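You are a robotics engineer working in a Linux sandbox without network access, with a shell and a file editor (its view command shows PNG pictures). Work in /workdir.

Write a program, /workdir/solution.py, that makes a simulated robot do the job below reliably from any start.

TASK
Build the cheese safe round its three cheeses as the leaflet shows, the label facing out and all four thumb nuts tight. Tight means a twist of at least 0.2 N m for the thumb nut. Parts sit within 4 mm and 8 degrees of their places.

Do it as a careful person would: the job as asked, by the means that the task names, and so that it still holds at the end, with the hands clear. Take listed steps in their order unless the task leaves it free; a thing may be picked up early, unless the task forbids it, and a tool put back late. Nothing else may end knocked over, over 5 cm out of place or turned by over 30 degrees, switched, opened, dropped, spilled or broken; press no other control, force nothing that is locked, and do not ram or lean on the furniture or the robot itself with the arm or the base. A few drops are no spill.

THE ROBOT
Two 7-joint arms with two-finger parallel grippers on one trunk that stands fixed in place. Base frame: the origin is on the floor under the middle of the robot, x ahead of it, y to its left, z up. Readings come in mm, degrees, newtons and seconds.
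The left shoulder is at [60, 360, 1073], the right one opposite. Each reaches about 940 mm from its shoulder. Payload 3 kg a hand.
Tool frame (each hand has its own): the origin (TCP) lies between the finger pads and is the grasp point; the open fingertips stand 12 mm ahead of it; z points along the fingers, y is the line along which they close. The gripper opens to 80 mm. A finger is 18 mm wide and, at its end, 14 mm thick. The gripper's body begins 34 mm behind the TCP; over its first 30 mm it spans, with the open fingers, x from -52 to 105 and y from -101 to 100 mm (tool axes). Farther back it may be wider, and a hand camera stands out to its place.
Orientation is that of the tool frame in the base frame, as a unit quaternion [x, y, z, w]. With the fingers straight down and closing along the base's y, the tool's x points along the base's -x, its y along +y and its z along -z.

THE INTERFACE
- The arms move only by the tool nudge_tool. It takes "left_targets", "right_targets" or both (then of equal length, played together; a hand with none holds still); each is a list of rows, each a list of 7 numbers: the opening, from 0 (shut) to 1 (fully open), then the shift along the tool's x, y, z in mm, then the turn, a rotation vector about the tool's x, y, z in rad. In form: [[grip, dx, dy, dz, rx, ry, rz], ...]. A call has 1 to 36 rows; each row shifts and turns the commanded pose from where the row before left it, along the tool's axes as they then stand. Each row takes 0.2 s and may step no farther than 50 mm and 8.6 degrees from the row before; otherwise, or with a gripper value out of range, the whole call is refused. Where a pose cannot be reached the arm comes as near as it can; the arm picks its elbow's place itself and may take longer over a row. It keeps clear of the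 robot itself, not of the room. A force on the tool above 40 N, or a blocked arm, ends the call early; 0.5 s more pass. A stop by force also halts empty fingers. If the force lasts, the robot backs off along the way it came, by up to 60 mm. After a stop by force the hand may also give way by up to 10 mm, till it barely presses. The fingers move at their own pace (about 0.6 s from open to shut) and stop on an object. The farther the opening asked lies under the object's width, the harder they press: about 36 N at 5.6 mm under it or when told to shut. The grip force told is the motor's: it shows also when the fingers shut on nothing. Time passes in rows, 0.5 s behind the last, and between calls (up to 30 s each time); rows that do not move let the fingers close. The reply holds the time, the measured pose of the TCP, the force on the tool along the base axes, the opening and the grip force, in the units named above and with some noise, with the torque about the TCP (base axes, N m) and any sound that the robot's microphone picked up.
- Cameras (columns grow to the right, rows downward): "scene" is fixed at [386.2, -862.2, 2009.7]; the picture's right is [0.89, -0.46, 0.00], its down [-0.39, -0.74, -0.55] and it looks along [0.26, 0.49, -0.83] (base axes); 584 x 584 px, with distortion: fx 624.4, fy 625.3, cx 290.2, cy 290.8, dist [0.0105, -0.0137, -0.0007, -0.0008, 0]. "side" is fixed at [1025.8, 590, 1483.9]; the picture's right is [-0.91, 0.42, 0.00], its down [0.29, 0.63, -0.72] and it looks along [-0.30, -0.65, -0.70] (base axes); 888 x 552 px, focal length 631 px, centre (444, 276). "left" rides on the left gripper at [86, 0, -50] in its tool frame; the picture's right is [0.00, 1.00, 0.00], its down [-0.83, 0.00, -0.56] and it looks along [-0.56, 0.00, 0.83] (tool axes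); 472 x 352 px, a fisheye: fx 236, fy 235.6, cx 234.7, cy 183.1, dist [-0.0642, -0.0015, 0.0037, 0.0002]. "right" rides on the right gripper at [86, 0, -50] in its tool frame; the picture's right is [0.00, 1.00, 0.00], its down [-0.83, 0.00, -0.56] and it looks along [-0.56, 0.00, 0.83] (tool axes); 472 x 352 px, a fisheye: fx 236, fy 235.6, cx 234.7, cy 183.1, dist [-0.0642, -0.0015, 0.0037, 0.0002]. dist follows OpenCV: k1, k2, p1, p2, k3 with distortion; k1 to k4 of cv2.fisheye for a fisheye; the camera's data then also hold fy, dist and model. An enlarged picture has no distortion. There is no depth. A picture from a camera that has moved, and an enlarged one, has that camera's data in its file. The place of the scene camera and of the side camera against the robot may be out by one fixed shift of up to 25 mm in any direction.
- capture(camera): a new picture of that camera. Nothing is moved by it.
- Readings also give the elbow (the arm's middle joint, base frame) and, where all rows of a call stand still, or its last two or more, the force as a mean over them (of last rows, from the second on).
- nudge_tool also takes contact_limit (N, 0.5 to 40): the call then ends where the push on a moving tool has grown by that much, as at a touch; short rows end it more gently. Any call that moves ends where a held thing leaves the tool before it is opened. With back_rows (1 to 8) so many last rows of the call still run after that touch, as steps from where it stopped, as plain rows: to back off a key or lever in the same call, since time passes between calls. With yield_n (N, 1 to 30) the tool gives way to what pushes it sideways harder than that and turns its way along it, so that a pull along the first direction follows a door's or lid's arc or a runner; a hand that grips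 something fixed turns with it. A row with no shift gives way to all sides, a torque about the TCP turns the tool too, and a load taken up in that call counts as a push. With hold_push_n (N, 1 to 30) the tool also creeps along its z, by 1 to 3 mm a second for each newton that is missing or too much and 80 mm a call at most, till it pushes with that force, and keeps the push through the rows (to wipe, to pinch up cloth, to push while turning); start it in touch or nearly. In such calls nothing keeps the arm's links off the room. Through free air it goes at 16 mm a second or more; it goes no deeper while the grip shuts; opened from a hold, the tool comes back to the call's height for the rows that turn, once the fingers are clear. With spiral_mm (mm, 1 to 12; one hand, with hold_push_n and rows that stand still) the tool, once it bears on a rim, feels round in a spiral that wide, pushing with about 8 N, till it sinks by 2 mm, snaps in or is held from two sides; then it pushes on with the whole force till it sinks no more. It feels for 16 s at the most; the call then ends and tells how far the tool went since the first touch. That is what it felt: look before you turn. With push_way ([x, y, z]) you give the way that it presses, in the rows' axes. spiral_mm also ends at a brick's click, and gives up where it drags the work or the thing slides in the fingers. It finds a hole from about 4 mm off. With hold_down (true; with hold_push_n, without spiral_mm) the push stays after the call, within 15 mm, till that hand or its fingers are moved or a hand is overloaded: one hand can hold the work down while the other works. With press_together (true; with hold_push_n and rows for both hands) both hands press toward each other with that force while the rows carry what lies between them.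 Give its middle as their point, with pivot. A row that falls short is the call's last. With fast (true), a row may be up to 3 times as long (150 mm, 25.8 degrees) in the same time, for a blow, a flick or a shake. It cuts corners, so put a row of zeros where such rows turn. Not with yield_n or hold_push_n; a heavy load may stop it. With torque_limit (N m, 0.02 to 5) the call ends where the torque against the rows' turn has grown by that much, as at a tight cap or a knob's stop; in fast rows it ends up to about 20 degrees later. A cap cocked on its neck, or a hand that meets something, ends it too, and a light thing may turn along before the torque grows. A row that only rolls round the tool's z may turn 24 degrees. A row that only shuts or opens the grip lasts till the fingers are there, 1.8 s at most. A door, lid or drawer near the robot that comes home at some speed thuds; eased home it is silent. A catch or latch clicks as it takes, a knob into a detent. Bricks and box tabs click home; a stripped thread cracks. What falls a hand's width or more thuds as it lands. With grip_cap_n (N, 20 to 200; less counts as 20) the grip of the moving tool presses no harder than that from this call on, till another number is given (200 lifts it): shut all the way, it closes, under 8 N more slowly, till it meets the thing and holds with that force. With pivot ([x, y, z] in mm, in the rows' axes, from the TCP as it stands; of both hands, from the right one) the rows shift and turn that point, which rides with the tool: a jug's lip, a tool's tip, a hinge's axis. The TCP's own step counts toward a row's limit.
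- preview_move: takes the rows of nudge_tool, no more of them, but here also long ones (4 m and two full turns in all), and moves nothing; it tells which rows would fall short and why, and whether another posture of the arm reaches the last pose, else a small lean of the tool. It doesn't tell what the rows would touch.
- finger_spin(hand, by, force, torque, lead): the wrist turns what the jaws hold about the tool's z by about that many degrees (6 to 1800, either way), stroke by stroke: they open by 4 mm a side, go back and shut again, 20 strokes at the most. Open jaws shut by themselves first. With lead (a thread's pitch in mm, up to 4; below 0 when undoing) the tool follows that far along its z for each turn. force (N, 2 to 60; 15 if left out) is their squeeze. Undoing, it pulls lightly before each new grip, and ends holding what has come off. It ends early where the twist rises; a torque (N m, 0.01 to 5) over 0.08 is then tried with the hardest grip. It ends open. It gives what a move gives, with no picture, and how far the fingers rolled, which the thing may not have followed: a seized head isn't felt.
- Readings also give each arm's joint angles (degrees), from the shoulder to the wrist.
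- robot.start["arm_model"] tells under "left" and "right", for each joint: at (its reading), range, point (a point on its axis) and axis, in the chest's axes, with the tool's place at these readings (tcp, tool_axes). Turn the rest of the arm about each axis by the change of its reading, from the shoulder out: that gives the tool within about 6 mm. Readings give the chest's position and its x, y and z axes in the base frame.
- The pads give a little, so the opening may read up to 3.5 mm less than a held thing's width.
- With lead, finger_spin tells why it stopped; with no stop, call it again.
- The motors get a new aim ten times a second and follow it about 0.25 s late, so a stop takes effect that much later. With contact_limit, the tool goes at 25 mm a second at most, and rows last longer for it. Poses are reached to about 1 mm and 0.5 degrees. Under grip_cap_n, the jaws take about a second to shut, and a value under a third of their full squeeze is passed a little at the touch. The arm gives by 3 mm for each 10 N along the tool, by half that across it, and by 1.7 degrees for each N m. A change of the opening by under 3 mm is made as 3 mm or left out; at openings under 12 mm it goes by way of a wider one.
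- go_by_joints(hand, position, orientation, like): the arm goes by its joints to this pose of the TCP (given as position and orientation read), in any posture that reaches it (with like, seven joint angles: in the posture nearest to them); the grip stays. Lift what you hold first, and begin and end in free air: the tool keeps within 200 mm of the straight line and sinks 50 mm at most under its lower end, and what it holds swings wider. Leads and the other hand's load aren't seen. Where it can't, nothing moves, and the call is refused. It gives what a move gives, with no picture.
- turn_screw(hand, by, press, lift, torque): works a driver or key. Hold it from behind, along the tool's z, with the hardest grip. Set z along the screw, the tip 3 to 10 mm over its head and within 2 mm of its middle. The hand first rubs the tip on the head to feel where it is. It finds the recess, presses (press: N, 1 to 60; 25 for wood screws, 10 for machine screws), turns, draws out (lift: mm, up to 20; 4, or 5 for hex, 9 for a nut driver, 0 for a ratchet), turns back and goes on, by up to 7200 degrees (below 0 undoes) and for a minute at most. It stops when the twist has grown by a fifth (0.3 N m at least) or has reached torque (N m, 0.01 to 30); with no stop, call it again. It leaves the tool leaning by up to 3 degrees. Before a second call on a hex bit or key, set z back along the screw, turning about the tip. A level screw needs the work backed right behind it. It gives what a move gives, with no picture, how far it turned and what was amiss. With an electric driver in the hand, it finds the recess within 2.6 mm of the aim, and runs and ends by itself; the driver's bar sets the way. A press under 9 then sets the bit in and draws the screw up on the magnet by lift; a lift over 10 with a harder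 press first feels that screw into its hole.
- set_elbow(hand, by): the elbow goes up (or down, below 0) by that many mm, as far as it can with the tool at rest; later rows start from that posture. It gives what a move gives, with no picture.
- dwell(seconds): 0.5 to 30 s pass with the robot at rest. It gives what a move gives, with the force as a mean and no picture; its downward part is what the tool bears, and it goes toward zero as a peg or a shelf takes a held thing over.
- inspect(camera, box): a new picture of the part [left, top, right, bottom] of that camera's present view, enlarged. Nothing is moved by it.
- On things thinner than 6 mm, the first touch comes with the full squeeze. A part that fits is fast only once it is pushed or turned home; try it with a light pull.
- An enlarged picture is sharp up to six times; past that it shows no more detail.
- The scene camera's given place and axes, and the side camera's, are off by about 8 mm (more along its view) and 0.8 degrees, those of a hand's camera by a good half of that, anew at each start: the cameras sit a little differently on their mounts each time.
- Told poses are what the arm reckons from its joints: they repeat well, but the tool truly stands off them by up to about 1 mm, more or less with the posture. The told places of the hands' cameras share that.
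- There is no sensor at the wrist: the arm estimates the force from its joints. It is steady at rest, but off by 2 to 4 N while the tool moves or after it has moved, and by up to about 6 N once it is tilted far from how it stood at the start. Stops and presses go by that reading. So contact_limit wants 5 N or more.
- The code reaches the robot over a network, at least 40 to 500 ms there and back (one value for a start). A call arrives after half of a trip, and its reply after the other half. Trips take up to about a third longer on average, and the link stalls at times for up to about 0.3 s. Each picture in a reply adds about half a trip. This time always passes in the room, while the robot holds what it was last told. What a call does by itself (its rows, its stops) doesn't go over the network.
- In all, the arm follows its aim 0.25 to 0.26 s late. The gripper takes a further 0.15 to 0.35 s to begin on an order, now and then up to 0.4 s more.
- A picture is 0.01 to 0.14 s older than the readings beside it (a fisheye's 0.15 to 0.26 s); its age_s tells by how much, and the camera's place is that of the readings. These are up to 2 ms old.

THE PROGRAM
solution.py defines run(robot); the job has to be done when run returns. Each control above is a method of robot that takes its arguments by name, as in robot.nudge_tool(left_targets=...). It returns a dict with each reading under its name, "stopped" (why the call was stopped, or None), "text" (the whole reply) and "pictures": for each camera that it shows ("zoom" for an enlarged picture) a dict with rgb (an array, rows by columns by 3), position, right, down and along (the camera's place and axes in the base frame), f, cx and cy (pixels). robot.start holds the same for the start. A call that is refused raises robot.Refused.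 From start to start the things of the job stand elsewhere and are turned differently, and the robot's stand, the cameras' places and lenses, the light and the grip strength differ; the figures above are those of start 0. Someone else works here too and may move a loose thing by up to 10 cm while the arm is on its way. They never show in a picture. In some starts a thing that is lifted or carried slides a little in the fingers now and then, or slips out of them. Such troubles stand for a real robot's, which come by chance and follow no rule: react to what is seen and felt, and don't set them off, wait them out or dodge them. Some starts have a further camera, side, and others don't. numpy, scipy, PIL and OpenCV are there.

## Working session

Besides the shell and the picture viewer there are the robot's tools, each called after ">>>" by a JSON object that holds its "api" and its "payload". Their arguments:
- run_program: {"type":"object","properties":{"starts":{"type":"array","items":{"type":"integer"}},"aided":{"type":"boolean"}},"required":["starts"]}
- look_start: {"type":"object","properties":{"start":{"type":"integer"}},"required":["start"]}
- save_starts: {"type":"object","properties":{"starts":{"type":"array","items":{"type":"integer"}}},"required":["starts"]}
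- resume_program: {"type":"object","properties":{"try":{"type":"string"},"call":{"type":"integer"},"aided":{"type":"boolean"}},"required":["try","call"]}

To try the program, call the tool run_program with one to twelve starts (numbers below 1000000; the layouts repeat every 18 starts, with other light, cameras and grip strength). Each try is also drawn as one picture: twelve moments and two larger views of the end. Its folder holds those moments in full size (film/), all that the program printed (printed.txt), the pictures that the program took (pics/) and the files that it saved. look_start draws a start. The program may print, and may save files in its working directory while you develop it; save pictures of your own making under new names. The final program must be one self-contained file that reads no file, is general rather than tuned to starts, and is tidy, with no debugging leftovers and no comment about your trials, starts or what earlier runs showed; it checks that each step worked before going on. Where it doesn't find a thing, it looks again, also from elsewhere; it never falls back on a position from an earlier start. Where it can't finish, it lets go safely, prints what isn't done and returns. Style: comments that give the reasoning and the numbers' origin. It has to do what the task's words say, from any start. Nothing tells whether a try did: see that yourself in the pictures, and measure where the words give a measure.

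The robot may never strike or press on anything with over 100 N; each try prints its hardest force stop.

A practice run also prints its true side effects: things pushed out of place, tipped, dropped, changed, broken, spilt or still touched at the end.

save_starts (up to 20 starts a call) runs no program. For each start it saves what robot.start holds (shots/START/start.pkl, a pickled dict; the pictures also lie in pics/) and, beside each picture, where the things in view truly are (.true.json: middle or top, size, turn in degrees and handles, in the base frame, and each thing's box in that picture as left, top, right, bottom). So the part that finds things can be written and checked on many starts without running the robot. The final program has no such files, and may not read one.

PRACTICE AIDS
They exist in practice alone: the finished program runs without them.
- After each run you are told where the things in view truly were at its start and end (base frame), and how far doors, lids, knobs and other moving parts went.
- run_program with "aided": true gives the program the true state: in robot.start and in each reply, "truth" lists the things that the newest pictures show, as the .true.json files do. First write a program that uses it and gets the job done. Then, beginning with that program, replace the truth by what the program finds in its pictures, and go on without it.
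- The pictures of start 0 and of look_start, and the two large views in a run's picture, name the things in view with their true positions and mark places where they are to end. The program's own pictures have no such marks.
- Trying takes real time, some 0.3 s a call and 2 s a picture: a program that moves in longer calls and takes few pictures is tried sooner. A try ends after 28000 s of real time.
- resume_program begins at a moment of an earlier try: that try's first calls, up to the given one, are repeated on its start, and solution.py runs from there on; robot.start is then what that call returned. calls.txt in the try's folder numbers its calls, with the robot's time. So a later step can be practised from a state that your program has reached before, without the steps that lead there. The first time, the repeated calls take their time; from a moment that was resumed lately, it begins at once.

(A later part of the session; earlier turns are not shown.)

>>> {"api": "run_program", "payload": {"starts": [0,1,2,3,5,11]}}

```text
start 0: the program crashed; ended at 0 s after 0 calls; force stops 0; side effects: none; picture: runs/011_start0/film.png
truly, at the start (base frame, mm): cheese safe base middle [801.0, -130.0, 823.0], turned -88.0 degrees; grooved post middle [770.0, 196.0, 805.0], turned -58.0 degrees; grooved post middle [627.0, 131.0, 805.0], turned 57.0 degrees; grooved post middle [747.0, 125.0, 805.0], turned -6.0 degrees; grooved post middle [639.0, 236.0, 805.0], turned -154.0 degrees; slatted rack middle [616.0, -448.0, 754.0], turned -92.0 degrees; goat cheese middle [641.0, -193.0, 763.0], turned -89.0 degrees; ashed cheese middle [642.0, -268.0, 772.0], turned -89.0 degrees; washed cheese middle [639.0, -118.0, 766.0], turned -89.0 degrees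; long gauze panel middle [864.0, 286.0, 810.0], turned 9.0 degrees; short gauze panel middle [872.0, 235.0, 810.0], turned 9.0 degrees; short gauze panel middle [880.0, 184.0, 810.0], turned 9.0 degrees; labelled gauze panel middle [888.0, 127.0, 810.0], turned 9.0 degrees; cheese safe roof middle [832.0, -442.0, 757.0], turned -101.0 degrees; thumb nut middle [620.0, -21.0, 749.0], turned -112.0 degrees; thumb nut middle [599.0, 32.0, 749.0], turned -76.0 degrees
truly, at the end (base frame, mm): cheese safe base middle [801.0, -130.0, 823.0], turned -88.0 degrees; grooved post middle [770.0, 196.0, 805.0], turned -58.0 degrees; grooved post middle [627.0, 131.0, 805.0], turned 57.0 degrees; grooved post middle [747.0, 125.0, 805.0], turned -6.0 degrees; grooved post middle [639.0, 236.0, 805.0], turned -154.0 degrees; slatted rack middle [616.0, -448.0, 754.0], turned -92.0 degrees; goat cheese middle [641.0, -193.0, 763.0], turned -89.0 degrees; ashed cheese middle [642.0, -268.0, 772.0], turned -89.0 degrees; washed cheese middle [639.0, -118.0, 766.0], turned -89.0 degrees; long gauze panel middle [864.0, 286.0, 810.0], turned 9.0 degrees; short gauze panel middle [872.0, 235.0, 810.0], turned 9.0 degrees; short gauze panel middle [880.0, 184.0, 810.0], turned 9.0 degrees; labelled gauze panel middle [888.0, 127.0, 810.0], turned 9.0 degrees; cheese safe roof middle [832.0, -442.0, 757.0], turned -101.0 degrees; thumb nut middle [620.0, -21.0, 749.0], turned -112.0 degrees; thumb nut middle [599.0, 32.0, 749.0], turned -76.0 degrees
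^^
  File "solution.py", line 1737, in note
    print(f'[{s.n} {s.clock:.0f}]',*a,file=s.log); s.log.flush()
    ~~~~~^^^^^^^^^^^^^^^^^^^^^^^^^^^^^^^^^^^^^^^^
  File "solution.py", line 1819, in print
    if _REC and 'end' not in k: _REC.note('PRINT',*a)
                                ~~~~~~~~~^^^^^^^^^^^^
  File "solution.py", line 1737, in note
    print(f'[{s.n} {s.clock:.0f}]',*a,file=s.log); s.log.flush()
    ~~~~~^^^^^^^^^^^^^^^^^^^^^^^^^^^^^^^^^^^^^^^^
  File "solution.py", line 1819, in print
    if _REC and 'end' not in k: _REC.note('PRINT',*a)
                                ~~~~~~~~~^^^^^^^^^^^^
  File "solution.py", line 1737, in note
    print(f'[{s.n} {s.clock:.0f}]',*a,file=s.log); s.log.flush()
    ~~~~~^^^^^^^^^^^^^^^^^^^^^^^^^^^^^^^^^^^^^^^^
  File "solution.py", line 1819, in print
    if _REC and 'end' not in k: _REC.note('PRINT',*a)
                                ~~~~~~~~~^^^^^^^^^^^^
  File "solution.py", line 1737, in note
    print(f'[{s.n} {s.clock:.0f}]',*a,file=s.log); s.log.flush()
    ~~~~~^^^^^^^^^^^^^^^^^^^^^^^^^^^^^^^^^^^^^^^^
  File "solution.py", line 1819, in print
    if _REC and 'end' not in k: _REC.note('PRINT',*a)
                                ~~~~~~~~~^^^^^^^^^^^^
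  File "solution.py", line 1737, in note
    print(f'[{s.n} {s.clock:.0f}]',*a,file=s.log); s.log.flush()
    ~~~~~^^^^^^^^^^^^^^^^^^^^^^^^^^^^^^^^^^^^^^^^
  File "solution.py", line 1819, in print
    if _REC and 'end' not in k: _REC.note('PRINT',*a)
                                ~~~~~~~~~^^^^^^^^^^^^
  File "solution.py", line 1737, in note
    print(f'[{s.n} {s.clock:.0f}]',*a,file=s.log); s.log.flush()
    ~~~~~^^^^^^^^^^^^^^^^^^^^^^^^^^^^^^^^^^^^^^^^
  File "solution.py", line 1819, in print
    if _REC and 'end' not in k: _REC.note('PRINT',*a)
                                ~~~~~~~~~^^^^^^^^^^^^
  File "solution.py", line 1737, in note
    print(f'[{s.n} {s.clock:.0f}]',*a,file=s.log); s.log.flush()
    ~~~~~^^^^^^^^^^^^^^^^^^^^^^^^^^^^^^^^^^^^^^^^
  File "solution.py", line 1819, in print
    if _REC and 'end' not in k: _REC.note('PRINT',*a)
                                ~~~~~~~~~^^^^^^^^^^^^
  File "solution.py", line 1737, in note
    print(f'[{s.n} {s.clock:.0f}]',*a,file=s.log); s.log.flush()
    ~~~~~^^^^^^^^^^^^^^^^^^^^^^^^^^^^^^^^^^^^^^^^
  File "solution.py", line 1819, in print
    if _REC and 'end' not in k: _REC.note('PRINT',*a)
                                ~~~~~~~~~^^^^^^^^^^^^
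RecursionError: maximum recursion depth exceeded

start 1: the program crashed; ended at 0 s after 0 calls; force stops 0; side effects: none; picture: runs/011_start1/film.png
truly, at the start (base frame, mm): cheese safe base middle [798.0, -55.0, 823.0], turned -90.0 degrees; grooved post middle [616.0, 107.0, 805.0], turned -80.0 degrees; grooved post middle [681.0, 173.0, 805.0], turned 122.0 degrees; grooved post middle [631.0, 244.0, 805.0], turned -39.0 degrees; grooved post middle [694.0, 360.0, 805.0], turned 169.0 degrees; slatted rack middle [645.0, -477.0, 754.0], turned -111.0 degrees; goat cheese middle [621.0, -172.0, 763.0], turned -88.0 degrees; ashed cheese middle [624.0, -247.0, 772.0], turned -88.0 degrees; washed cheese middle [618.0, -97.0, 766.0], turned -88.0 degrees; long gauze panel middle [863.0, 317.0, 810.0], turned -20.0 degrees; short gauze panel middle [845.0, 268.0, 810.0], turned -20.0 degrees; short gauze panel middle [828.0, 219.0, 810.0], turned -20.0 degrees; labelled gauze panel middle [808.0, 164.0, 810.0], turned -20.0 degrees; cheese safe roof middle [851.0, -362.0, 757.0], turned -77.0 degrees; thumb nut middle [596.0, -27.0, 749.0], turned -92.0 degrees; thumb nut middle [590.0, 47.0, 749.0], turned -59.0 degrees
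truly, at the end (base frame, mm): cheese safe base middle [798.0, -55.0, 823.0], turned -90.0 degrees; grooved post middle [616.0, 107.0, 805.0], turned -80.0 degrees; grooved post middle [681.0, 173.0, 805.0], turned 122.0 degrees; grooved post middle [631.0, 244.0, 805.0], turned -39.0 degrees; grooved post middle [694.0, 360.0, 805.0], turned 169.0 degrees; slatted rack middle [645.0, -477.0, 754.0], turned -111.0 degrees; goat cheese middle [621.0, -172.0, 763.0], turned -88.0 degrees; ashed cheese middle [624.0, -247.0, 772.0], turned -88.0 degrees; washed cheese middle [618.0, -97.0, 766.0], turned -88.0 degrees; long gauze panel middle [863.0, 317.0, 810.0], turned -20.0 degrees; short gauze panel middle [845.0, 268.0, 810.0], turned -20.0 degrees; short gauze panel middle [828.0, 219.0, 810.0], turned -20.0 degrees; labelled gauze panel middle [808.0, 164.0, 810.0], turned -20.0 degrees; cheese safe roof middle [851.0, -362.0, 757.0], turned -77.0 degrees; thumb nut middle [596.0, -27.0, 749.0], turned -92.0 degrees; thumb nut middle [590.0, 47.0, 749.0], turned -59.0 degrees
^^
  File "solution.py", line 1737, in note
    print(f'[{s.n} {s.clock:.0f}]',*a,file=s.log); s.log.flush()
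    ~~~~~^^^^^^^^^^^^^^^^^^^^^^^^^^^^^^^^^^^^^^^^
  File "solution.py", line 1819, in print
    if _REC and 'end' not in k: _REC.note('PRINT',*a)
                                ~~~~~~~~~^^^^^^^^^^^^
  File "solution.py", line 1737, in note
    print(f'[{s.n} {s.clock:.0f}]',*a,file=s.log); s.log.flush()
    ~~~~~^^^^^^^^^^^^^^^^^^^^^^^^^^^^^^^^^^^^^^^^
  File "solution.py", line 1819, in print
    if _REC and 'end' not in k: _REC.note('PRINT',*a)
                                ~~~~~~~~~^^^^^^^^^^^^
  File "solution.py", line 1737, in note
    print(f'[{s.n} {s.clock:.0f}]',*a,file=s.log); s.log.flush()
    ~~~~~^^^^^^^^^^^^^^^^^^^^^^^^^^^^^^^^^^^^^^^^
  File "solution.py", line 1819, in print
    if _REC and 'end' not in k: _REC.note('PRINT',*a)
                                ~~~~~~~~~^^^^^^^^^^^^
  File "solution.py", line 1737, in note
    print(f'[{s.n} {s.clock:.0f}]',*a,file=s.log); s.log.flush()
    ~~~~~^^^^^^^^^^^^^^^^^^^^^^^^^^^^^^^^^^^^^^^^
  File "solution.py", line 1819, in print
    if _REC and 'end' not in k: _REC.note('PRINT',*a)
                                ~~~~~~~~~^^^^^^^^^^^^
  File "solution.py", line 1737, in note
    print(f'[{s.n} {s.clock:.0f}]',*a,file=s.log); s.log.flush()
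    ~~~~~^^^^^^^^^^^^^^^^^^^^^^^^^^^^^^^^^^^^^^^^
  File "solution.py", line 1819, in print
    if _REC and 'end' not in k: _REC.note('PRINT',*a)
                                ~~~~~~~~~^^^^^^^^^^^^
  File "solution.py", line 1737, in note
    print(f'[{s.n} {s.clock:.0f}]',*a,file=s.log); s.log.flush()
    ~~~~~^^^^^^^^^^^^^^^^^^^^^^^^^^^^^^^^^^^^^^^^
  File "solution.py", line 1819, in print
    if _REC and 'end' not in k: _REC.note('PRINT',*a)
                                ~~~~~~~~~^^^^^^^^^^^^
  File "solution.py", line 1737, in note
    print(f'[{s.n} {s.clock:.0f}]',*a,file=s.log); s.log.flush()
    ~~~~~^^^^^^^^^^^^^^^^^^^^^^^^^^^^^^^^^^^^^^^^
  File "solution.py", line 1819, in print
    if _REC and 'end' not in k: _REC.note('PRINT',*a)
                                ~~~~~~~~~^^^^^^^^^^^^
  File "solution.py", line 1737, in note
    print(f'[{s.n} {s.clock:.0f}]',*a,file=s.log); s.log.flush()
    ~~~~~^^^^^^^^^^^^^^^^^^^^^^^^^^^^^^^^^^^^^^^^
  File "solution.py", line 1819, in print
    if _REC and 'end' not in k: _REC.note('PRINT',*a)
                                ~~~~~~~~~^^^^^^^^^^^^
RecursionError: maximum recursion depth exceeded

start 2: the program crashed; ended at 0 s after 0 calls; force stops 0; side effects: none; picture: runs/011_start2/film.png
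truly, at the start (base frame, mm): cheese safe base middle [817.0, -90.0, 823.0], turned -93.0 degrees; grooved post middle [682.0, 125.0, 805.0], turned -95.0 degrees; grooved post middle [719.0, 208.0, 805.0], turned 103.0 degrees; grooved post middle [605.0, 259.0, 805.0], turned 19.0 degrees; grooved post middle [773.0, 374.0, 805.0], turned 141.0 degrees; slatted rack middle [644.0, -400.0, 754.0], turned -90.0 degrees; goat cheese middle [621.0, -164.0, 763.0], turned -96.0 degrees; ashed cheese middle [613.0, -239.0, 772.0], turned -96.0 degrees; washed cheese middle [629.0, -90.0, 766.0], turned -96.0 degrees; long gauze panel middle [881.0, 273.0, 810.0], turned -25.0 degrees; short gauze panel middle [859.0, 226.0, 810.0], turned -25.0 degrees; short gauze panel middle [838.0, 178.0, 810.0], turned -25.0 degrees; labelled gauze panel middle [814.0, 126.0, 810.0], turned -25.0 degrees; cheese safe roof middle [839.0, -368.0, 757.0], turned -74.0 degrees; thumb nut middle [612.0, -1.0, 749.0], turned -82.0 degrees; thumb nut middle [594.0, 101.0, 749.0], turned -92.0 degrees
truly, at the end (base frame, mm): cheese safe base middle [817.0, -90.0, 823.0], turned -93.0 degrees; grooved post middle [682.0, 125.0, 805.0], turned -95.0 degrees; grooved post middle [719.0, 208.0, 805.0], turned 103.0 degrees; grooved post middle [605.0, 259.0, 805.0], turned 19.0 degrees; grooved post middle [773.0, 374.0, 805.0], turned 141.0 degrees; slatted rack middle [644.0, -400.0, 754.0], turned -90.0 degrees; goat cheese middle [621.0, -164.0, 763.0], turned -96.0 degrees; ashed cheese middle [613.0, -239.0, 772.0], turned -96.0 degrees; washed cheese middle [629.0, -90.0, 766.0], turned -96.0 degrees; long gauze panel middle [881.0, 273.0, 810.0], turned -25.0 degrees; short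 gauze panel middle [859.0, 226.0, 810.0], turned -25.0 degrees; short gauze panel middle [838.0, 178.0, 810.0], turned -25.0 degrees; labelled gauze panel middle [814.0, 126.0, 810.0], turned -25.0 degrees; cheese safe roof middle [839.0, -368.0, 757.0], turned -74.0 degrees; thumb nut middle [612.0, -1.0, 749.0], turned -82.0 degrees; thumb nut middle [594.0, 101.0, 749.0], turned -92.0 degrees
^^
  File "solution.py", line 1737, in note
    print(f'[{s.n} {s.clock:.0f}]',*a,file=s.log); s.log.flush()
    ~~~~~^^^^^^^^^^^^^^^^^^^^^^^^^^^^^^^^^^^^^^^^
  File "solution.py", line 1819, in print
    if _REC and 'end' not in k: _REC.note('PRINT',*a)
                                ~~~~~~~~~^^^^^^^^^^^^
  File "solution.py", line 1737, in note
    print(f'[{s.n} {s.clock:.0f}]',*a,file=s.log); s.log.flush()
    ~~~~~^^^^^^^^^^^^^^^^^^^^^^^^^^^^^^^^^^^^^^^^
  File "solution.py", line 1819, in print
    if _REC and 'end' not in k: _REC.note('PRINT',*a)
                                ~~~~~~~~~^^^^^^^^^^^^
  File "solution.py", line 1737, in note
    print(f'[{s.n} {s.clock:.0f}]',*a,file=s.log); s.log.flush()
    ~~~~~^^^^^^^^^^^^^^^^^^^^^^^^^^^^^^^^^^^^^^^^
  File "solution.py", line 1819, in print
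    if _REC and 'end' not in k: _REC.note('PRINT',*a)
                                ~~~~~~~~~^^^^^^^^^^^^
  File "solution.py", line 1737, in note
    print(f'[{s.n} {s.clock:.0f}]',*a,file=s.log); s.log.flush()
    ~~~~~^^^^^^^^^^^^^^^^^^^^^^^^^^^^^^^^^^^^^^^^
  File "solution.py", line 1819, in print
    if _REC and 'end' not in k: _REC.note('PRINT',*a)
                                ~~~~~~~~~^^^^^^^^^^^^
  File "solution.py", line 1737, in note
    print(f'[{s.n} {s.clock:.0f}]',*a,file=s.log); s.log.flush()
    ~~~~~^^^^^^^^^^^^^^^^^^^^^^^^^^^^^^^^^^^^^^^^
  File "solution.py", line 1819, in print
    if _REC and 'end' not in k: _REC.note('PRINT',*a)
                                ~~~~~~~~~^^^^^^^^^^^^
  File "solution.py", line 1737, in note
    print(f'[{s.n} {s.clock:.0f}]',*a,file=s.log); s.log.flush()
    ~~~~~^^^^^^^^^^^^^^^^^^^^^^^^^^^^^^^^^^^^^^^^
  File "solution.py", line 1819, in print
    if _REC and 'end' not in k: _REC.note('PRINT',*a)
                                ~~~~~~~~~^^^^^^^^^^^^
  File "solution.py", line 1737, in note
    print(f'[{s.n} {s.clock:.0f}]',*a,file=s.log); s.log.flush()
    ~~~~~^^^^^^^^^^^^^^^^^^^^^^^^^^^^^^^^^^^^^^^^
  File "solution.py", line 1819, in print
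    if _REC and 'end' not in k: _REC.note('PRINT',*a)
                                ~~~~~~~~~^^^^^^^^^^^^
  File "solution.py", line 1737, in note
    print(f'[{s.n} {s.clock:.0f}]',*a,file=s.log); s.log.flush()
    ~~~~~^^^^^^^^^^^^^^^^^^^^^^^^^^^^^^^^^^^^^^^^
  File "solution.py", line 1819, in print
    if _REC and 'end' not in k: _REC.note('PRINT',*a)
                                ~~~~~~~~~^^^^^^^^^^^^
RecursionError: maximum recursion depth exceeded

start 3: the program crashed; ended at 0 s after 0 calls; force stops 0; side effects: none; picture: runs/011_start3/film.png
truly, at the start (base frame, mm): cheese safe base middle [839.0, -75.0, 823.0], turned -70.0 degrees; grooved post middle [593.0, 106.0, 805.0], turned -66.0 degrees; grooved post middle [704.0, 159.0, 805.0], turned 63.0 degrees; grooved post middle [590.0, 171.0, 805.0], turned -11.0 degrees; grooved post middle [675.0, 240.0, 805.0], turned 156.0 degrees; slatted rack middle [659.0, -440.0, 754.0], turned -94.0 degrees; goat cheese middle [619.0, -204.0, 763.0], turned -96.0 degrees; ashed cheese middle [611.0, -279.0, 772.0], turned -96.0 degrees; washed cheese middle [626.0, -130.0, 766.0], turned -96.0 degrees; long gauze panel middle [833.0, 321.0, 810.0], turned 4.0 degrees; short gauze panel middle [837.0, 269.0, 810.0], turned 4.0 degrees; short gauze panel middle [841.0, 217.0, 810.0], turned 4.0 degrees; labelled gauze panel middle [845.0, 160.0, 810.0], turned 4.0 degrees; cheese safe roof middle [851.0, -442.0, 757.0], turned -104.0 degrees; thumb nut middle [604.0, 0.0, 749.0], turned -58.0 degrees; thumb nut middle [593.0, -51.0, 749.0], turned -67.0 degrees
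truly, at the end (base frame, mm): cheese safe base middle [839.0, -75.0, 823.0], turned -70.0 degrees; grooved post middle [593.0, 106.0, 805.0], turned -66.0 degrees; grooved post middle [704.0, 159.0, 805.0], turned 63.0 degrees; grooved post middle [590.0, 171.0, 805.0], turned -11.0 degrees; grooved post middle [675.0, 240.0, 805.0], turned 156.0 degrees; slatted rack middle [659.0, -440.0, 754.0], turned -94.0 degrees; goat cheese middle [619.0, -204.0, 763.0], turned -96.0 degrees; ashed cheese middle [611.0, -279.0, 772.0], turned -96.0 degrees; washed cheese middle [626.0, -130.0, 766.0], turned -96.0 degrees; long gauze panel middle [833.0, 321.0, 810.0], turned 4.0 degrees; short gauze panel middle [837.0, 269.0, 810.0], turned 4.0 degrees; short gauze panel middle [841.0, 217.0, 810.0], turned 4.0 degrees; labelled gauze panel middle [845.0, 160.0, 810.0], turned 4.0 degrees; cheese safe roof middle [851.0, -442.0, 757.0], turned -104.0 degrees; thumb nut middle [604.0, 0.0, 749.0], turned -58.0 degrees; thumb nut middle [593.0, -51.0, 749.0], turned -67.0 degrees
^^
  File "solution.py", line 1737, in note
    print(f'[{s.n} {s.clock:.0f}]',*a,file=s.log); s.log.flush()
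    ~~~~~^^^^^^^^^^^^^^^^^^^^^^^^^^^^^^^^^^^^^^^^
  File "solution.py", line 1819, in print
    if _REC and 'end' not in k: _REC.note('PRINT',*a)
                                ~~~~~~~~~^^^^^^^^^^^^
  File "solution.py", line 1737, in note
    print(f'[{s.n} {s.clock:.0f}]',*a,file=s.log); s.log.flush()
    ~~~~~^^^^^^^^^^^^^^^^^^^^^^^^^^^^^^^^^^^^^^^^
  File "solution.py", line 1819, in print
    if _REC and 'end' not in k: _REC.note('PRINT',*a)
                                ~~~~~~~~~^^^^^^^^^^^^
  File "solution.py", line 1737, in note
    print(f'[{s.n} {s.clock:.0f}]',*a,file=s.log); s.log.flush()
    ~~~~~^^^^^^^^^^^^^^^^^^^^^^^^^^^^^^^^^^^^^^^^
  File "solution.py", line 1819, in print
    if _REC and 'end' not in k: _REC.note('PRINT',*a)
                                ~~~~~~~~~^^^^^^^^^^^^
  File "solution.py", line 1737, in note
    print(f'[{s.n} {s.clock:.0f}]',*a,file=s.log); s.log.flush()
    ~~~~~^^^^^^^^^^^^^^^^^^^^^^^^^^^^^^^^^^^^^^^^
  File "solution.py", line 1819, in print
    if _REC and 'end' not in k: _REC.note('PRINT',*a)
                                ~~~~~~~~~^^^^^^^^^^^^
  File "solution.py", line 1737, in note
    print(f'[{s.n} {s.clock:.0f}]',*a,file=s.log); s.log.flush()
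    ~~~~~^^^^^^^^^^^^^^^^^^^^^^^^^^^^^^^^^^^^^^^^
  File "solution.py", line 1819, in print
    if _REC and 'end' not in k: _REC.note('PRINT',*a)
                                ~~~~~~~~~^^^^^^^^^^^^
  File "solution.py", line 1737, in note
    print(f'[{s.n} {s.clock:.0f}]',*a,file=s.log); s.log.flush()
    ~~~~~^^^^^^^^^^^^^^^^^^^^^^^^^^^^^^^^^^^^^^^^
  File "solution.py", line 1819, in print
    if _REC and 'end' not in k: _REC.note('PRINT',*a)
                                ~~~~~~~~~^^^^^^^^^^^^
  File "solution.py", line 1737, in note
    print(f'[{s.n} {s.clock:.0f}]',*a,file=s.log); s.log.flush()
    ~~~~~^^^^^^^^^^^^^^^^^^^^^^^^^^^^^^^^^^^^^^^^
  File "solution.py", line 1819, in print
    if _REC and 'end' not in k: _REC.note('PRINT',*a)
                                ~~~~~~~~~^^^^^^^^^^^^
  File "solution.py", line 1737, in note
    print(f'[{s.n} {s.clock:.0f}]',*a,file=s.log); s.log.flush()
    ~~~~~^^^^^^^^^^^^^^^^^^^^^^^^^^^^^^^^^^^^^^^^
  File "solution.py", line 1819, in print
    if _REC and 'end' not in k: _REC.note('PRINT',*a)
                                ~~~~~~~~~^^^^^^^^^^^^
RecursionError: maximum recursion depth exceeded

start 5: the program crashed; ended at 0 s after 0 calls; force stops 0; side effects: none; picture: runs/011_start5/film.png
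truly, at the start (base frame, mm): cheese safe base middle [812.0, -137.0, 823.0], turned -98.0 degrees; grooved post middle [653.0, 123.0, 805.0], turned -115.0 degrees; grooved post middle [687.0, 187.0, 805.0], turned 81.0 degrees; grooved post middle [738.0, 275.0, 805.0], turned 11.0 degrees; grooved post middle [741.0, 352.0, 805.0], turned -152.0 degrees; slatted rack middle [648.0, -477.0, 754.0], turned -103.0 degrees; goat cheese middle [631.0, -170.0, 763.0], turned -95.0 degrees; ashed cheese middle [624.0, -245.0, 772.0], turned -95.0 degrees; washed cheese middle [638.0, -95.0, 766.0], turned -95.0 degrees; long gauze panel middle [850.0, 229.0, 810.0], turned 25.0 degrees; short gauze panel middle [872.0, 182.0, 810.0], turned 25.0 degrees; short gauze panel middle [894.0, 135.0, 810.0], turned 25.0 degrees; labelled gauze panel middle [918.0, 82.0, 810.0], turned 25.0 degrees; cheese safe roof middle [845.0, -411.0, 757.0], turned -85.0 degrees; thumb nut middle [622.0, -15.0, 749.0], turned -64.0 degrees; thumb nut middle [735.0, 132.0, 749.0], turned -107.0 degrees
truly, at the end (base frame, mm): cheese safe base middle [812.0, -137.0, 823.0], turned -98.0 degrees; grooved post middle [653.0, 123.0, 805.0], turned -115.0 degrees; grooved post middle [687.0, 187.0, 805.0], turned 81.0 degrees; grooved post middle [738.0, 275.0, 805.0], turned 11.0 degrees; grooved post middle [741.0, 352.0, 805.0], turned -152.0 degrees; slatted rack middle [648.0, -477.0, 754.0], turned -103.0 degrees; goat cheese middle [631.0, -170.0, 763.0], turned -95.0 degrees; ashed cheese middle [624.0, -245.0, 772.0], turned -95.0 degrees; washed cheese middle [638.0, -95.0, 766.0], turned -95.0 degrees; long gauze panel middle [850.0, 229.0, 810.0], turned 25.0 degrees;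 short gauze panel middle [872.0, 182.0, 810.0], turned 25.0 degrees; short gauze panel middle [894.0, 135.0, 810.0], turned 25.0 degrees; labelled gauze panel middle [918.0, 82.0, 810.0], turned 25.0 degrees; cheese safe roof middle [845.0, -411.0, 757.0], turned -85.0 degrees; thumb nut middle [622.0, -15.0, 749.0], turned -64.0 degrees; thumb nut middle [735.0, 132.0, 749.0], turned -107.0 degrees
^^
  File "solution.py", line 1737, in note
    print(f'[{s.n} {s.clock:.0f}]',*a,file=s.log); s.log.flush()
    ~~~~~^^^^^^^^^^^^^^^^^^^^^^^^^^^^^^^^^^^^^^^^
  File "solution.py", line 1819, in print
    if _REC and 'end' not in k: _REC.note('PRINT',*a)
                                ~~~~~~~~~^^^^^^^^^^^^
  File "solution.py", line 1737, in note
    print(f'[{s.n} {s.clock:.0f}]',*a,file=s.log); s.log.flush()
    ~~~~~^^^^^^^^^^^^^^^^^^^^^^^^^^^^^^^^^^^^^^^^
  File "solution.py", line 1819, in print
    if _REC and 'end' not in k: _REC.note('PRINT',*a)
                                ~~~~~~~~~^^^^^^^^^^^^
  File "solution.py", line 1737, in note
    print(f'[{s.n} {s.clock:.0f}]',*a,file=s.log); s.log.flush()
    ~~~~~^^^^^^^^^^^^^^^^^^^^^^^^^^^^^^^^^^^^^^^^
  File "solution.py", line 1819, in print
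    if _REC and 'end' not in k: _REC.note('PRINT',*a)
                                ~~~~~~~~~^^^^^^^^^^^^
  File "solution.py", line 1737, in note
    print(f'[{s.n} {s.clock:.0f}]',*a,file=s.log); s.log.flush()
    ~~~~~^^^^^^^^^^^^^^^^^^^^^^^^^^^^^^^^^^^^^^^^
  File "solution.py", line 1819, in print
    if _REC and 'end' not in k: _REC.note('PRINT',*a)
                                ~~~~~~~~~^^^^^^^^^^^^
  File "solution.py", line 1737, in note
    print(f'[{s.n} {s.clock:.0f}]',*a,file=s.log); s.log.flush()
    ~~~~~^^^^^^^^^^^^^^^^^^^^^^^^^^^^^^^^^^^^^^^^
  File "solution.py", line 1819, in print
    if _REC and 'end' not in k: _REC.note('PRINT',*a)
                                ~~~~~~~~~^^^^^^^^^^^^
  File "solution.py", line 1737, in note
    print(f'[{s.n} {s.clock:.0f}]',*a,file=s.log); s.log.flush()
    ~~~~~^^^^^^^^^^^^^^^^^^^^^^^^^^^^^^^^^^^^^^^^
  File "solution.py", line 1819, in print
    if _REC and 'end' not in k: _REC.note('PRINT',*a)
                                ~~~~~~~~~^^^^^^^^^^^^
  File "solution.py", line 1737, in note
    print(f'[{s.n} {s.clock:.0f}]',*a,file=s.log); s.log.flush()
    ~~~~~^^^^^^^^^^^^^^^^^^^^^^^^^^^^^^^^^^^^^^^^
  File "solution.py", line 1819, in print
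    if _REC and 'end' not in k: _REC.note('PRINT',*a)
                                ~~~~~~~~~^^^^^^^^^^^^
  File "solution.py", line 1737, in note
    print(f'[{s.n} {s.clock:.0f}]',*a,file=s.log); s.log.flush()
    ~~~~~^^^^^^^^^^^^^^^^^^^^^^^^^^^^^^^^^^^^^^^^
  File "solution.py", line 1819, in print
    if _REC and 'end' not in k: _REC.note('PRINT',*a)
                                ~~~~~~~~~^^^^^^^^^^^^
RecursionError: maximum recursion depth exceeded

start 11: the program crashed; ended at 0 s after 0 calls; force stops 0; side effects: none; picture: runs/011_start11/film.png
truly, at the start (base frame, mm): cheese safe base middle [844.0, -112.0, 823.0], turned -99.0 degrees; grooved post middle [623.0, 128.0, 805.0], turned -59.0 degrees; grooved post middle [616.0, 184.0, 805.0], turned 120.0 degrees; grooved post middle [668.0, 234.0, 805.0], turned 31.0 degrees; grooved post middle [700.0, 347.0, 805.0], turned -164.0 degrees; slatted rack middle [649.0, -458.0, 754.0], turned -89.0 degrees; goat cheese middle [621.0, -176.0, 763.0], turned -95.0 degrees; ashed cheese middle [615.0, -251.0, 772.0], turned -95.0 degrees; washed cheese middle [627.0, -102.0, 766.0], turned -95.0 degrees; long gauze panel middle [871.0, 248.0, 810.0], turned -37.0 degrees; short gauze panel middle [840.0, 207.0, 810.0], turned -37.0 degrees; short gauze panel middle [809.0, 165.0, 810.0], turned -37.0 degrees; labelled gauze panel middle [774.0, 120.0, 810.0], turned -37.0 degrees; cheese safe roof middle [843.0, -446.0, 757.0], turned -96.0 degrees; thumb nut middle [588.0, -7.0, 749.0], turned -91.0 degrees; thumb nut middle [620.0, 47.0, 749.0], turned -69.0 degrees
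truly, at the end (base frame, mm): cheese safe base middle [844.0, -112.0, 823.0], turned -99.0 degrees; grooved post middle [623.0, 128.0, 805.0], turned -59.0 degrees; grooved post middle [616.0, 184.0, 805.0], turned 120.0 degrees; grooved post middle [668.0, 234.0, 805.0], turned 31.0 degrees; grooved post middle [700.0, 347.0, 805.0], turned -164.0 degrees; slatted rack middle [649.0, -458.0, 754.0], turned -89.0 degrees; goat cheese middle [621.0, -176.0, 763.0], turned -95.0 degrees; ashed cheese middle [615.0, -251.0, 772.0], turned -95.0 degrees; washed cheese middle [627.0, -102.0, 766.0], turned -95.0 degrees; long gauze panel middle [871.0, 248.0, 810.0], turned -37.0 degrees; short gauze panel middle [840.0, 207.0, 810.0], turned -37.0 degrees; short gauze panel middle [809.0, 165.0, 810.0], turned -37.0 degrees; labelled gauze panel middle [774.0, 120.0, 810.0], turned -37.0 degrees; cheese safe roof middle [843.0, -446.0, 757.0], turned -96.0 degrees; thumb nut middle [588.0, -7.0, 749.0], turned -91.0 degrees; thumb nut middle [620.0, 47.0, 749.0], turned -69.0 degrees
^^
  File "solution.py", line 1737, in note
    print(f'[{s.n} {s.clock:.0f}]',*a,file=s.log); s.log.flush()
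    ~~~~~^^^^^^^^^^^^^^^^^^^^^^^^^^^^^^^^^^^^^^^^
  File "solution.py", line 1819, in print
    if _REC and 'end' not in k: _REC.note('PRINT',*a)
                                ~~~~~~~~~^^^^^^^^^^^^
  File "solution.py", line 1737, in note
    print(f'[{s.n} {s.clock:.0f}]',*a,file=s.log); s.log.flush()
    ~~~~~^^^^^^^^^^^^^^^^^^^^^^^^^^^^^^^^^^^^^^^^
  File "solution.py", line 1819, in print
    if _REC and 'end' not in k: _REC.note('PRINT',*a)
                                ~~~~~~~~~^^^^^^^^^^^^
  File "solution.py", line 1737, in note
    print(f'[{s.n} {s.clock:.0f}]',*a,file=s.log); s.log.flush()
    ~~~~~^^^^^^^^^^^^^^^^^^^^^^^^^^^^^^^^^^^^^^^^
  File "solution.py", line 1819, in print
    if _REC and 'end' not in k: _REC.note('PRINT',*a)
                                ~~~~~~~~~^^^^^^^^^^^^
  File "solution.py", line 1737, in note
    print(f'[{s.n} {s.clock:.0f}]',*a,file=s.log); s.log.flush()
    ~~~~~^^^^^^^^^^^^^^^^^^^^^^^^^^^^^^^^^^^^^^^^
  File "solution.py", line 1819, in print
    if _REC and 'end' not in k: _REC.note('PRINT',*a)
                                ~~~~~~~~~^^^^^^^^^^^^
  File "solution.py", line 1737, in note
    print(f'[{s.n} {s.clock:.0f}]',*a,file=s.log); s.log.flush()
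    ~~~~~^^^^^^^^^^^^^^^^^^^^^^^^^^^^^^^^^^^^^^^^
  File "solution.py", line 1819, in print
    if _REC and 'end' not in k: _REC.note('PRINT',*a)
                                ~~~~~~~~~^^^^^^^^^^^^
  File "solution.py", line 1737, in note
    print(f'[{s.n} {s.clock:.0f}]',*a,file=s.log); s.log.flush()
    ~~~~~^^^^^^^^^^^^^^^^^^^^^^^^^^^^^^^^^^^^^^^^
  File "solution.py", line 1819, in print
    if _REC and 'end' not in k: _REC.note('PRINT',*a)
                                ~~~~~~~~~^^^^^^^^^^^^
  File "solution.py", line 1737, in note
    print(f'[{s.n} {s.clock:.0f}]',*a,file=s.log); s.log.flush()
    ~~~~~^^^^^^^^^^^^^^^^^^^^^^^^^^^^^^^^^^^^^^^^
  File "solution.py", line 1819, in print
    if _REC and 'end' not in k: _REC.note('PRINT',*a)
                                ~~~~~~~~~^^^^^^^^^^^^
  File "solution.py", line 1737, in note
    print(f'[{s.n} {s.clock:.0f}]',*a,file=s.log); s.log.flush()
    ~~~~~^^^^^^^^^^^^^^^^^^^^^^^^^^^^^^^^^^^^^^^^
  File "solution.py", line 1819, in print
    if _REC and 'end' not in k: _REC.note('PRINT',*a)
                                ~~~~~~~~~^^^^^^^^^^^^
RecursionError: maximum recursion depth exceeded
```

```bash
cd /workdir && ls dev && wc -l dev/*.py && cat dev/wrapdev.py dev/rec.py dev/build.py
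```

```text
arms.py
bench.py
build.py
builder.py
devtools.py
e1.py
e2.py
e3.py
e4.py
e5.py
finder.py
geo.py
lib0.py
load.py
m1.py
m2.py
m3.py
m4.py
m5.py
meas.py
mont.py
rec.py
shapes.py
t1.py
t2.py
t3.py
t4.py
t5.py
t6.py
t7.py
v1.py
v2.py
v3.py
v4.py
v5.py
vision.py
wrapdev.py
x1.py
   135 dev/arms.py
   330 dev/bench.py
    16 dev/build.py
   489 dev/builder.py
    51 dev/devtools.py
    30 dev/e1.py
    42 dev/e2.py
    15 dev/e3.py
    28 dev/e4.py
    20 dev/e5.py
   181 dev/finder.py
    76 dev/geo.py
    56 dev/lib0.py
     9 dev/load.py
     9 dev/m1.py
    23 dev/m2.py
    33 dev/m3.py
    17 dev/m4.py
    17 dev/m5.py
    65 dev/meas.py
    13 dev/mont.py
    23 dev/rec.py
   200 dev/shapes.py
     6 dev/t1.py
    12 dev/t2.py
     6 dev/t3.py
    18 dev/t4.py
    19 dev/t5.py
    17 dev/t6.py
    12 dev/t7.py
    26 dev/v1.py
    31 dev/v2.py
    39 dev/v3.py
    25 dev/v4.py
    13 dev/v5.py
   312 dev/vision.py
    73 dev/wrapdev.py
     6 dev/x1.py
  2493 total
import os as _os
np.set_printoptions(suppress=True,precision=2,linewidth=200)
_REC=None
def _e(a,b): return to_step(inverse(a)@b)*[1,1,1,57.3,57.3,57.3]
def _p(P): return np.r_[P[:3,3],yaw_of(P),tilt_of(P)]
def _overlay(view,parts,others):
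    im=view.rgb.clip(0,255).astype('u1').copy()
    for t in traces_of([view],parts,others,0.6):
        good=t.weight*(np.abs(t.linearise()[0])<np.maximum(.5*t.scale,.7))>.3
        for q,g in zip(t.pixels,good): cv2.circle(im,(int(q[0]*16),int(q[1]*16)),9,(0,255,255) if g else (255,0,255),-1,cv2.LINE_AA,4)
    return im
_fit0=fit
def fit(views,freedoms,others=(),*a,**k):
    before={p:p.pose for p in freedoms}
    r=_fit0(views,freedoms,others,*a,**k)
    if _REC and 'widths' not in k and not (len(views)==1 and a==() and k.get('reach')==0):
        for p in freedoms: _REC.note('  fit',p.kind,p.hand or '','sup %.2f'%r[p],'d',_e(before[p],p.pose),'at',to_step(inverse(before[p]@inverse(before[p]))@p.pose@turn('x',180))*[1,1,1,57.3,57.3,57.3] if p.hand else _p(p.pose))
        if views and _REC.n>_SURVEYED[0]:
            ims=[cv2.resize(_overlay(v,list(freedoms),list(dict.fromkeys([*others,*freedoms]))),(472,472)) for v in views]
            _os.makedirs('ov',exist_ok=True); cv2.imwrite(f'ov/{_REC.n:04d}_{list(freedoms)[0].kind.split()[0]}.jpg',np.hstack(ims)[...,::-1],[1,88])
    return r
_SURVEYED=[0]
_held0=fit_held
def fit_held(view,part,sigma,others):
    p0=part.pose; r=_held0(view,part,sigma,others)
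    if _REC:
        _REC.note('  hold',part.kind,'sup %.2f'%r,'d(tool)',_e(np.eye(4),part.pose@inverse(p0)),'at',_e(np.eye(4),part.pose@turn('x',180)))
        _os.makedirs('ov',exist_ok=True); cv2.imwrite(f'ov/{_REC.n:04d}_hold_{part.kind.split()[0]}.jpg',cv2.resize(_overlay(view,[part],others),(472,472))[...,::-1],[1,88])
    return r
_play0=Rig.play
def _play(s,rows,**o):
    r=_play0(s,rows,**o)
    _REC.note('play',*[f'{a.name[0]}{len(q)} {a.stance(a.pose)} w{a.width} g{s.robot.last.get(a.name+"_grip_force")} F{a.force} M{np.array(s.robot.last[a.name+"_moment"])}' for a,q in rows.items()],o or '')
    return r
Rig.play=_play
class _Pk(_pickle.Pickler):
    def persistent_id(s,o):
        if isinstance(o,Recorder): return 'robot'
        if isinstance(o,Shape):
            for k,v in SHAPES.items():
                if v is o: return 'shape:'+k
        if isinstance(o,type) and globals().get(o.__name__) is o: return 'class:'+o.__name__
class _Up(_pickle.Unpickler):
    def persistent_load(s,i):
        return _REC if i=='robot' else SHAPES[i[6:]] if i[:6]=='shape:' else globals()[i[6:]]
def run(robot):
    global _REC
    robot=_REC=Recorder(robot); first=0
    if RESUME:
        import io,base64
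        first,n0,blob=RESUME; b=_Up(io.BytesIO(base64.b64decode(blob))).load(); robot.n=n0
        if 'left_position' in robot.start:
            for a in b.arms: a.read(robot.start)
    else: b=Builder(robot)
    steps=b.steps()
    try:
        for i,(name,step) in enumerate(steps):
            if i<first or name in SKIP: continue
            if i>=STOP: break
            with open(f'ck{i:02d}.pkl','wb') as f: _Pk(f).dump(b); _pickle.dump(robot.n,f)
            robot.note('=====',i,name); t=robot.clock
            _SURVEYED[0]=10**9 if i==0 else 0
            b.carry_out(step)
            print(i,name,'%.0f'%(robot.clock-t),end='; ')
        with open(f'ck{i if i>=STOP else i+1:02d}.pkl','wb') as f: _Pk(f).dump(b); _pickle.dump(robot.n,f)
        if EXTRA: EXTRA(b)
    except Exception as e:
        robot.note('EXC',_traceback.format_exc()); print('\nFAILED',name,repr(e))
        b.stand_down()
_print0=print
def print(*a,**k):
    _print0(*a,**k)
    if _REC and 'end' not in k: _REC.note('PRINT',*a)


# ---------------------------------------------------------------- dev wrapper
import pickle as _pickle, time as _time, traceback as _traceback
class Recorder:
    def __init__(s, robot):
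        s._r=robot; s.start=robot.start; s.Refused=robot.Refused; s.n=0; s.clock=robot.start.get('clock',0)
        s.f=open('record.pkl','wb'); s.log=open('log.txt','w'); s._dump('start',{},robot.start)
    def _dump(s,name,kw,r):
        if isinstance(r,dict):
            r=dict(r); r['pictures']={c:{**{k:v for k,v in p.items() if k!='rgb'},'png':cv2.imencode('.png',p['rgb'])[1]} for c,p in r.get('pictures',{}).items()}
        _pickle.dump((name,kw,r),s.f); s.f.flush()
    def note(s,*a):
        print(f'[{s.n} {s.clock:.0f}]',*a,file=s.log); s.log.flush()
    def __getattr__(s,name):
        def call(**kw):
            try: r=getattr(s._r,name)(**kw)
            except s.Refused as e:
                s.n+=1; s._dump(name,kw,str(e)); s.note('REFUSED',name,e); raise
            s.n+=1; s.clock=r.get('clock',s.clock); s._dump(name,kw,r); s.last=r
            if r.get('stopped'): s.note('stopped',name,r['stopped'][:110])
            return r
        return call
#!/usr/bin/env python3
"""build.py [final] [stop=N] [resume=RUN:step] [skip=a,b] [extra=file]"""
import sys,pickle,base64,pickletools,io
D='/workdir/dev/'; A=dict((a.split('=',1)+[''])[:2] for a in sys.argv[1:])
src=''.join(open(D+f+'.py').read() for f in 'geo shapes vision finder arms bench builder'.split())
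if 'final' not in A:
    res='None'
    if 'resume' in A:
        run,i=A['resume'].split(':'); raw=open(f'/workdir/runs/{run}/ck{int(i):02d}.pkl','rb').read()
        f=io.BytesIO(raw)
        for op,_,_ in pickletools.genops(f): pass
        n=pickle.load(f); res=repr((int(i),n,base64.b64encode(raw).decode())); print('resume at call',n)
    src+=open(D+'rec.py').read()+open(D+'wrapdev.py').read()
    src+=f"RESUME={res}\nSTOP={A.get('stop',99)}\nSKIP={A.get('skip','').split(',')}\nEXTRA=None\n"
    if 'extra' in A: src+=open(D+A['extra']).read()
open('/workdir/solution.py','w').write(src); compile(src,'solution.py','exec')
```

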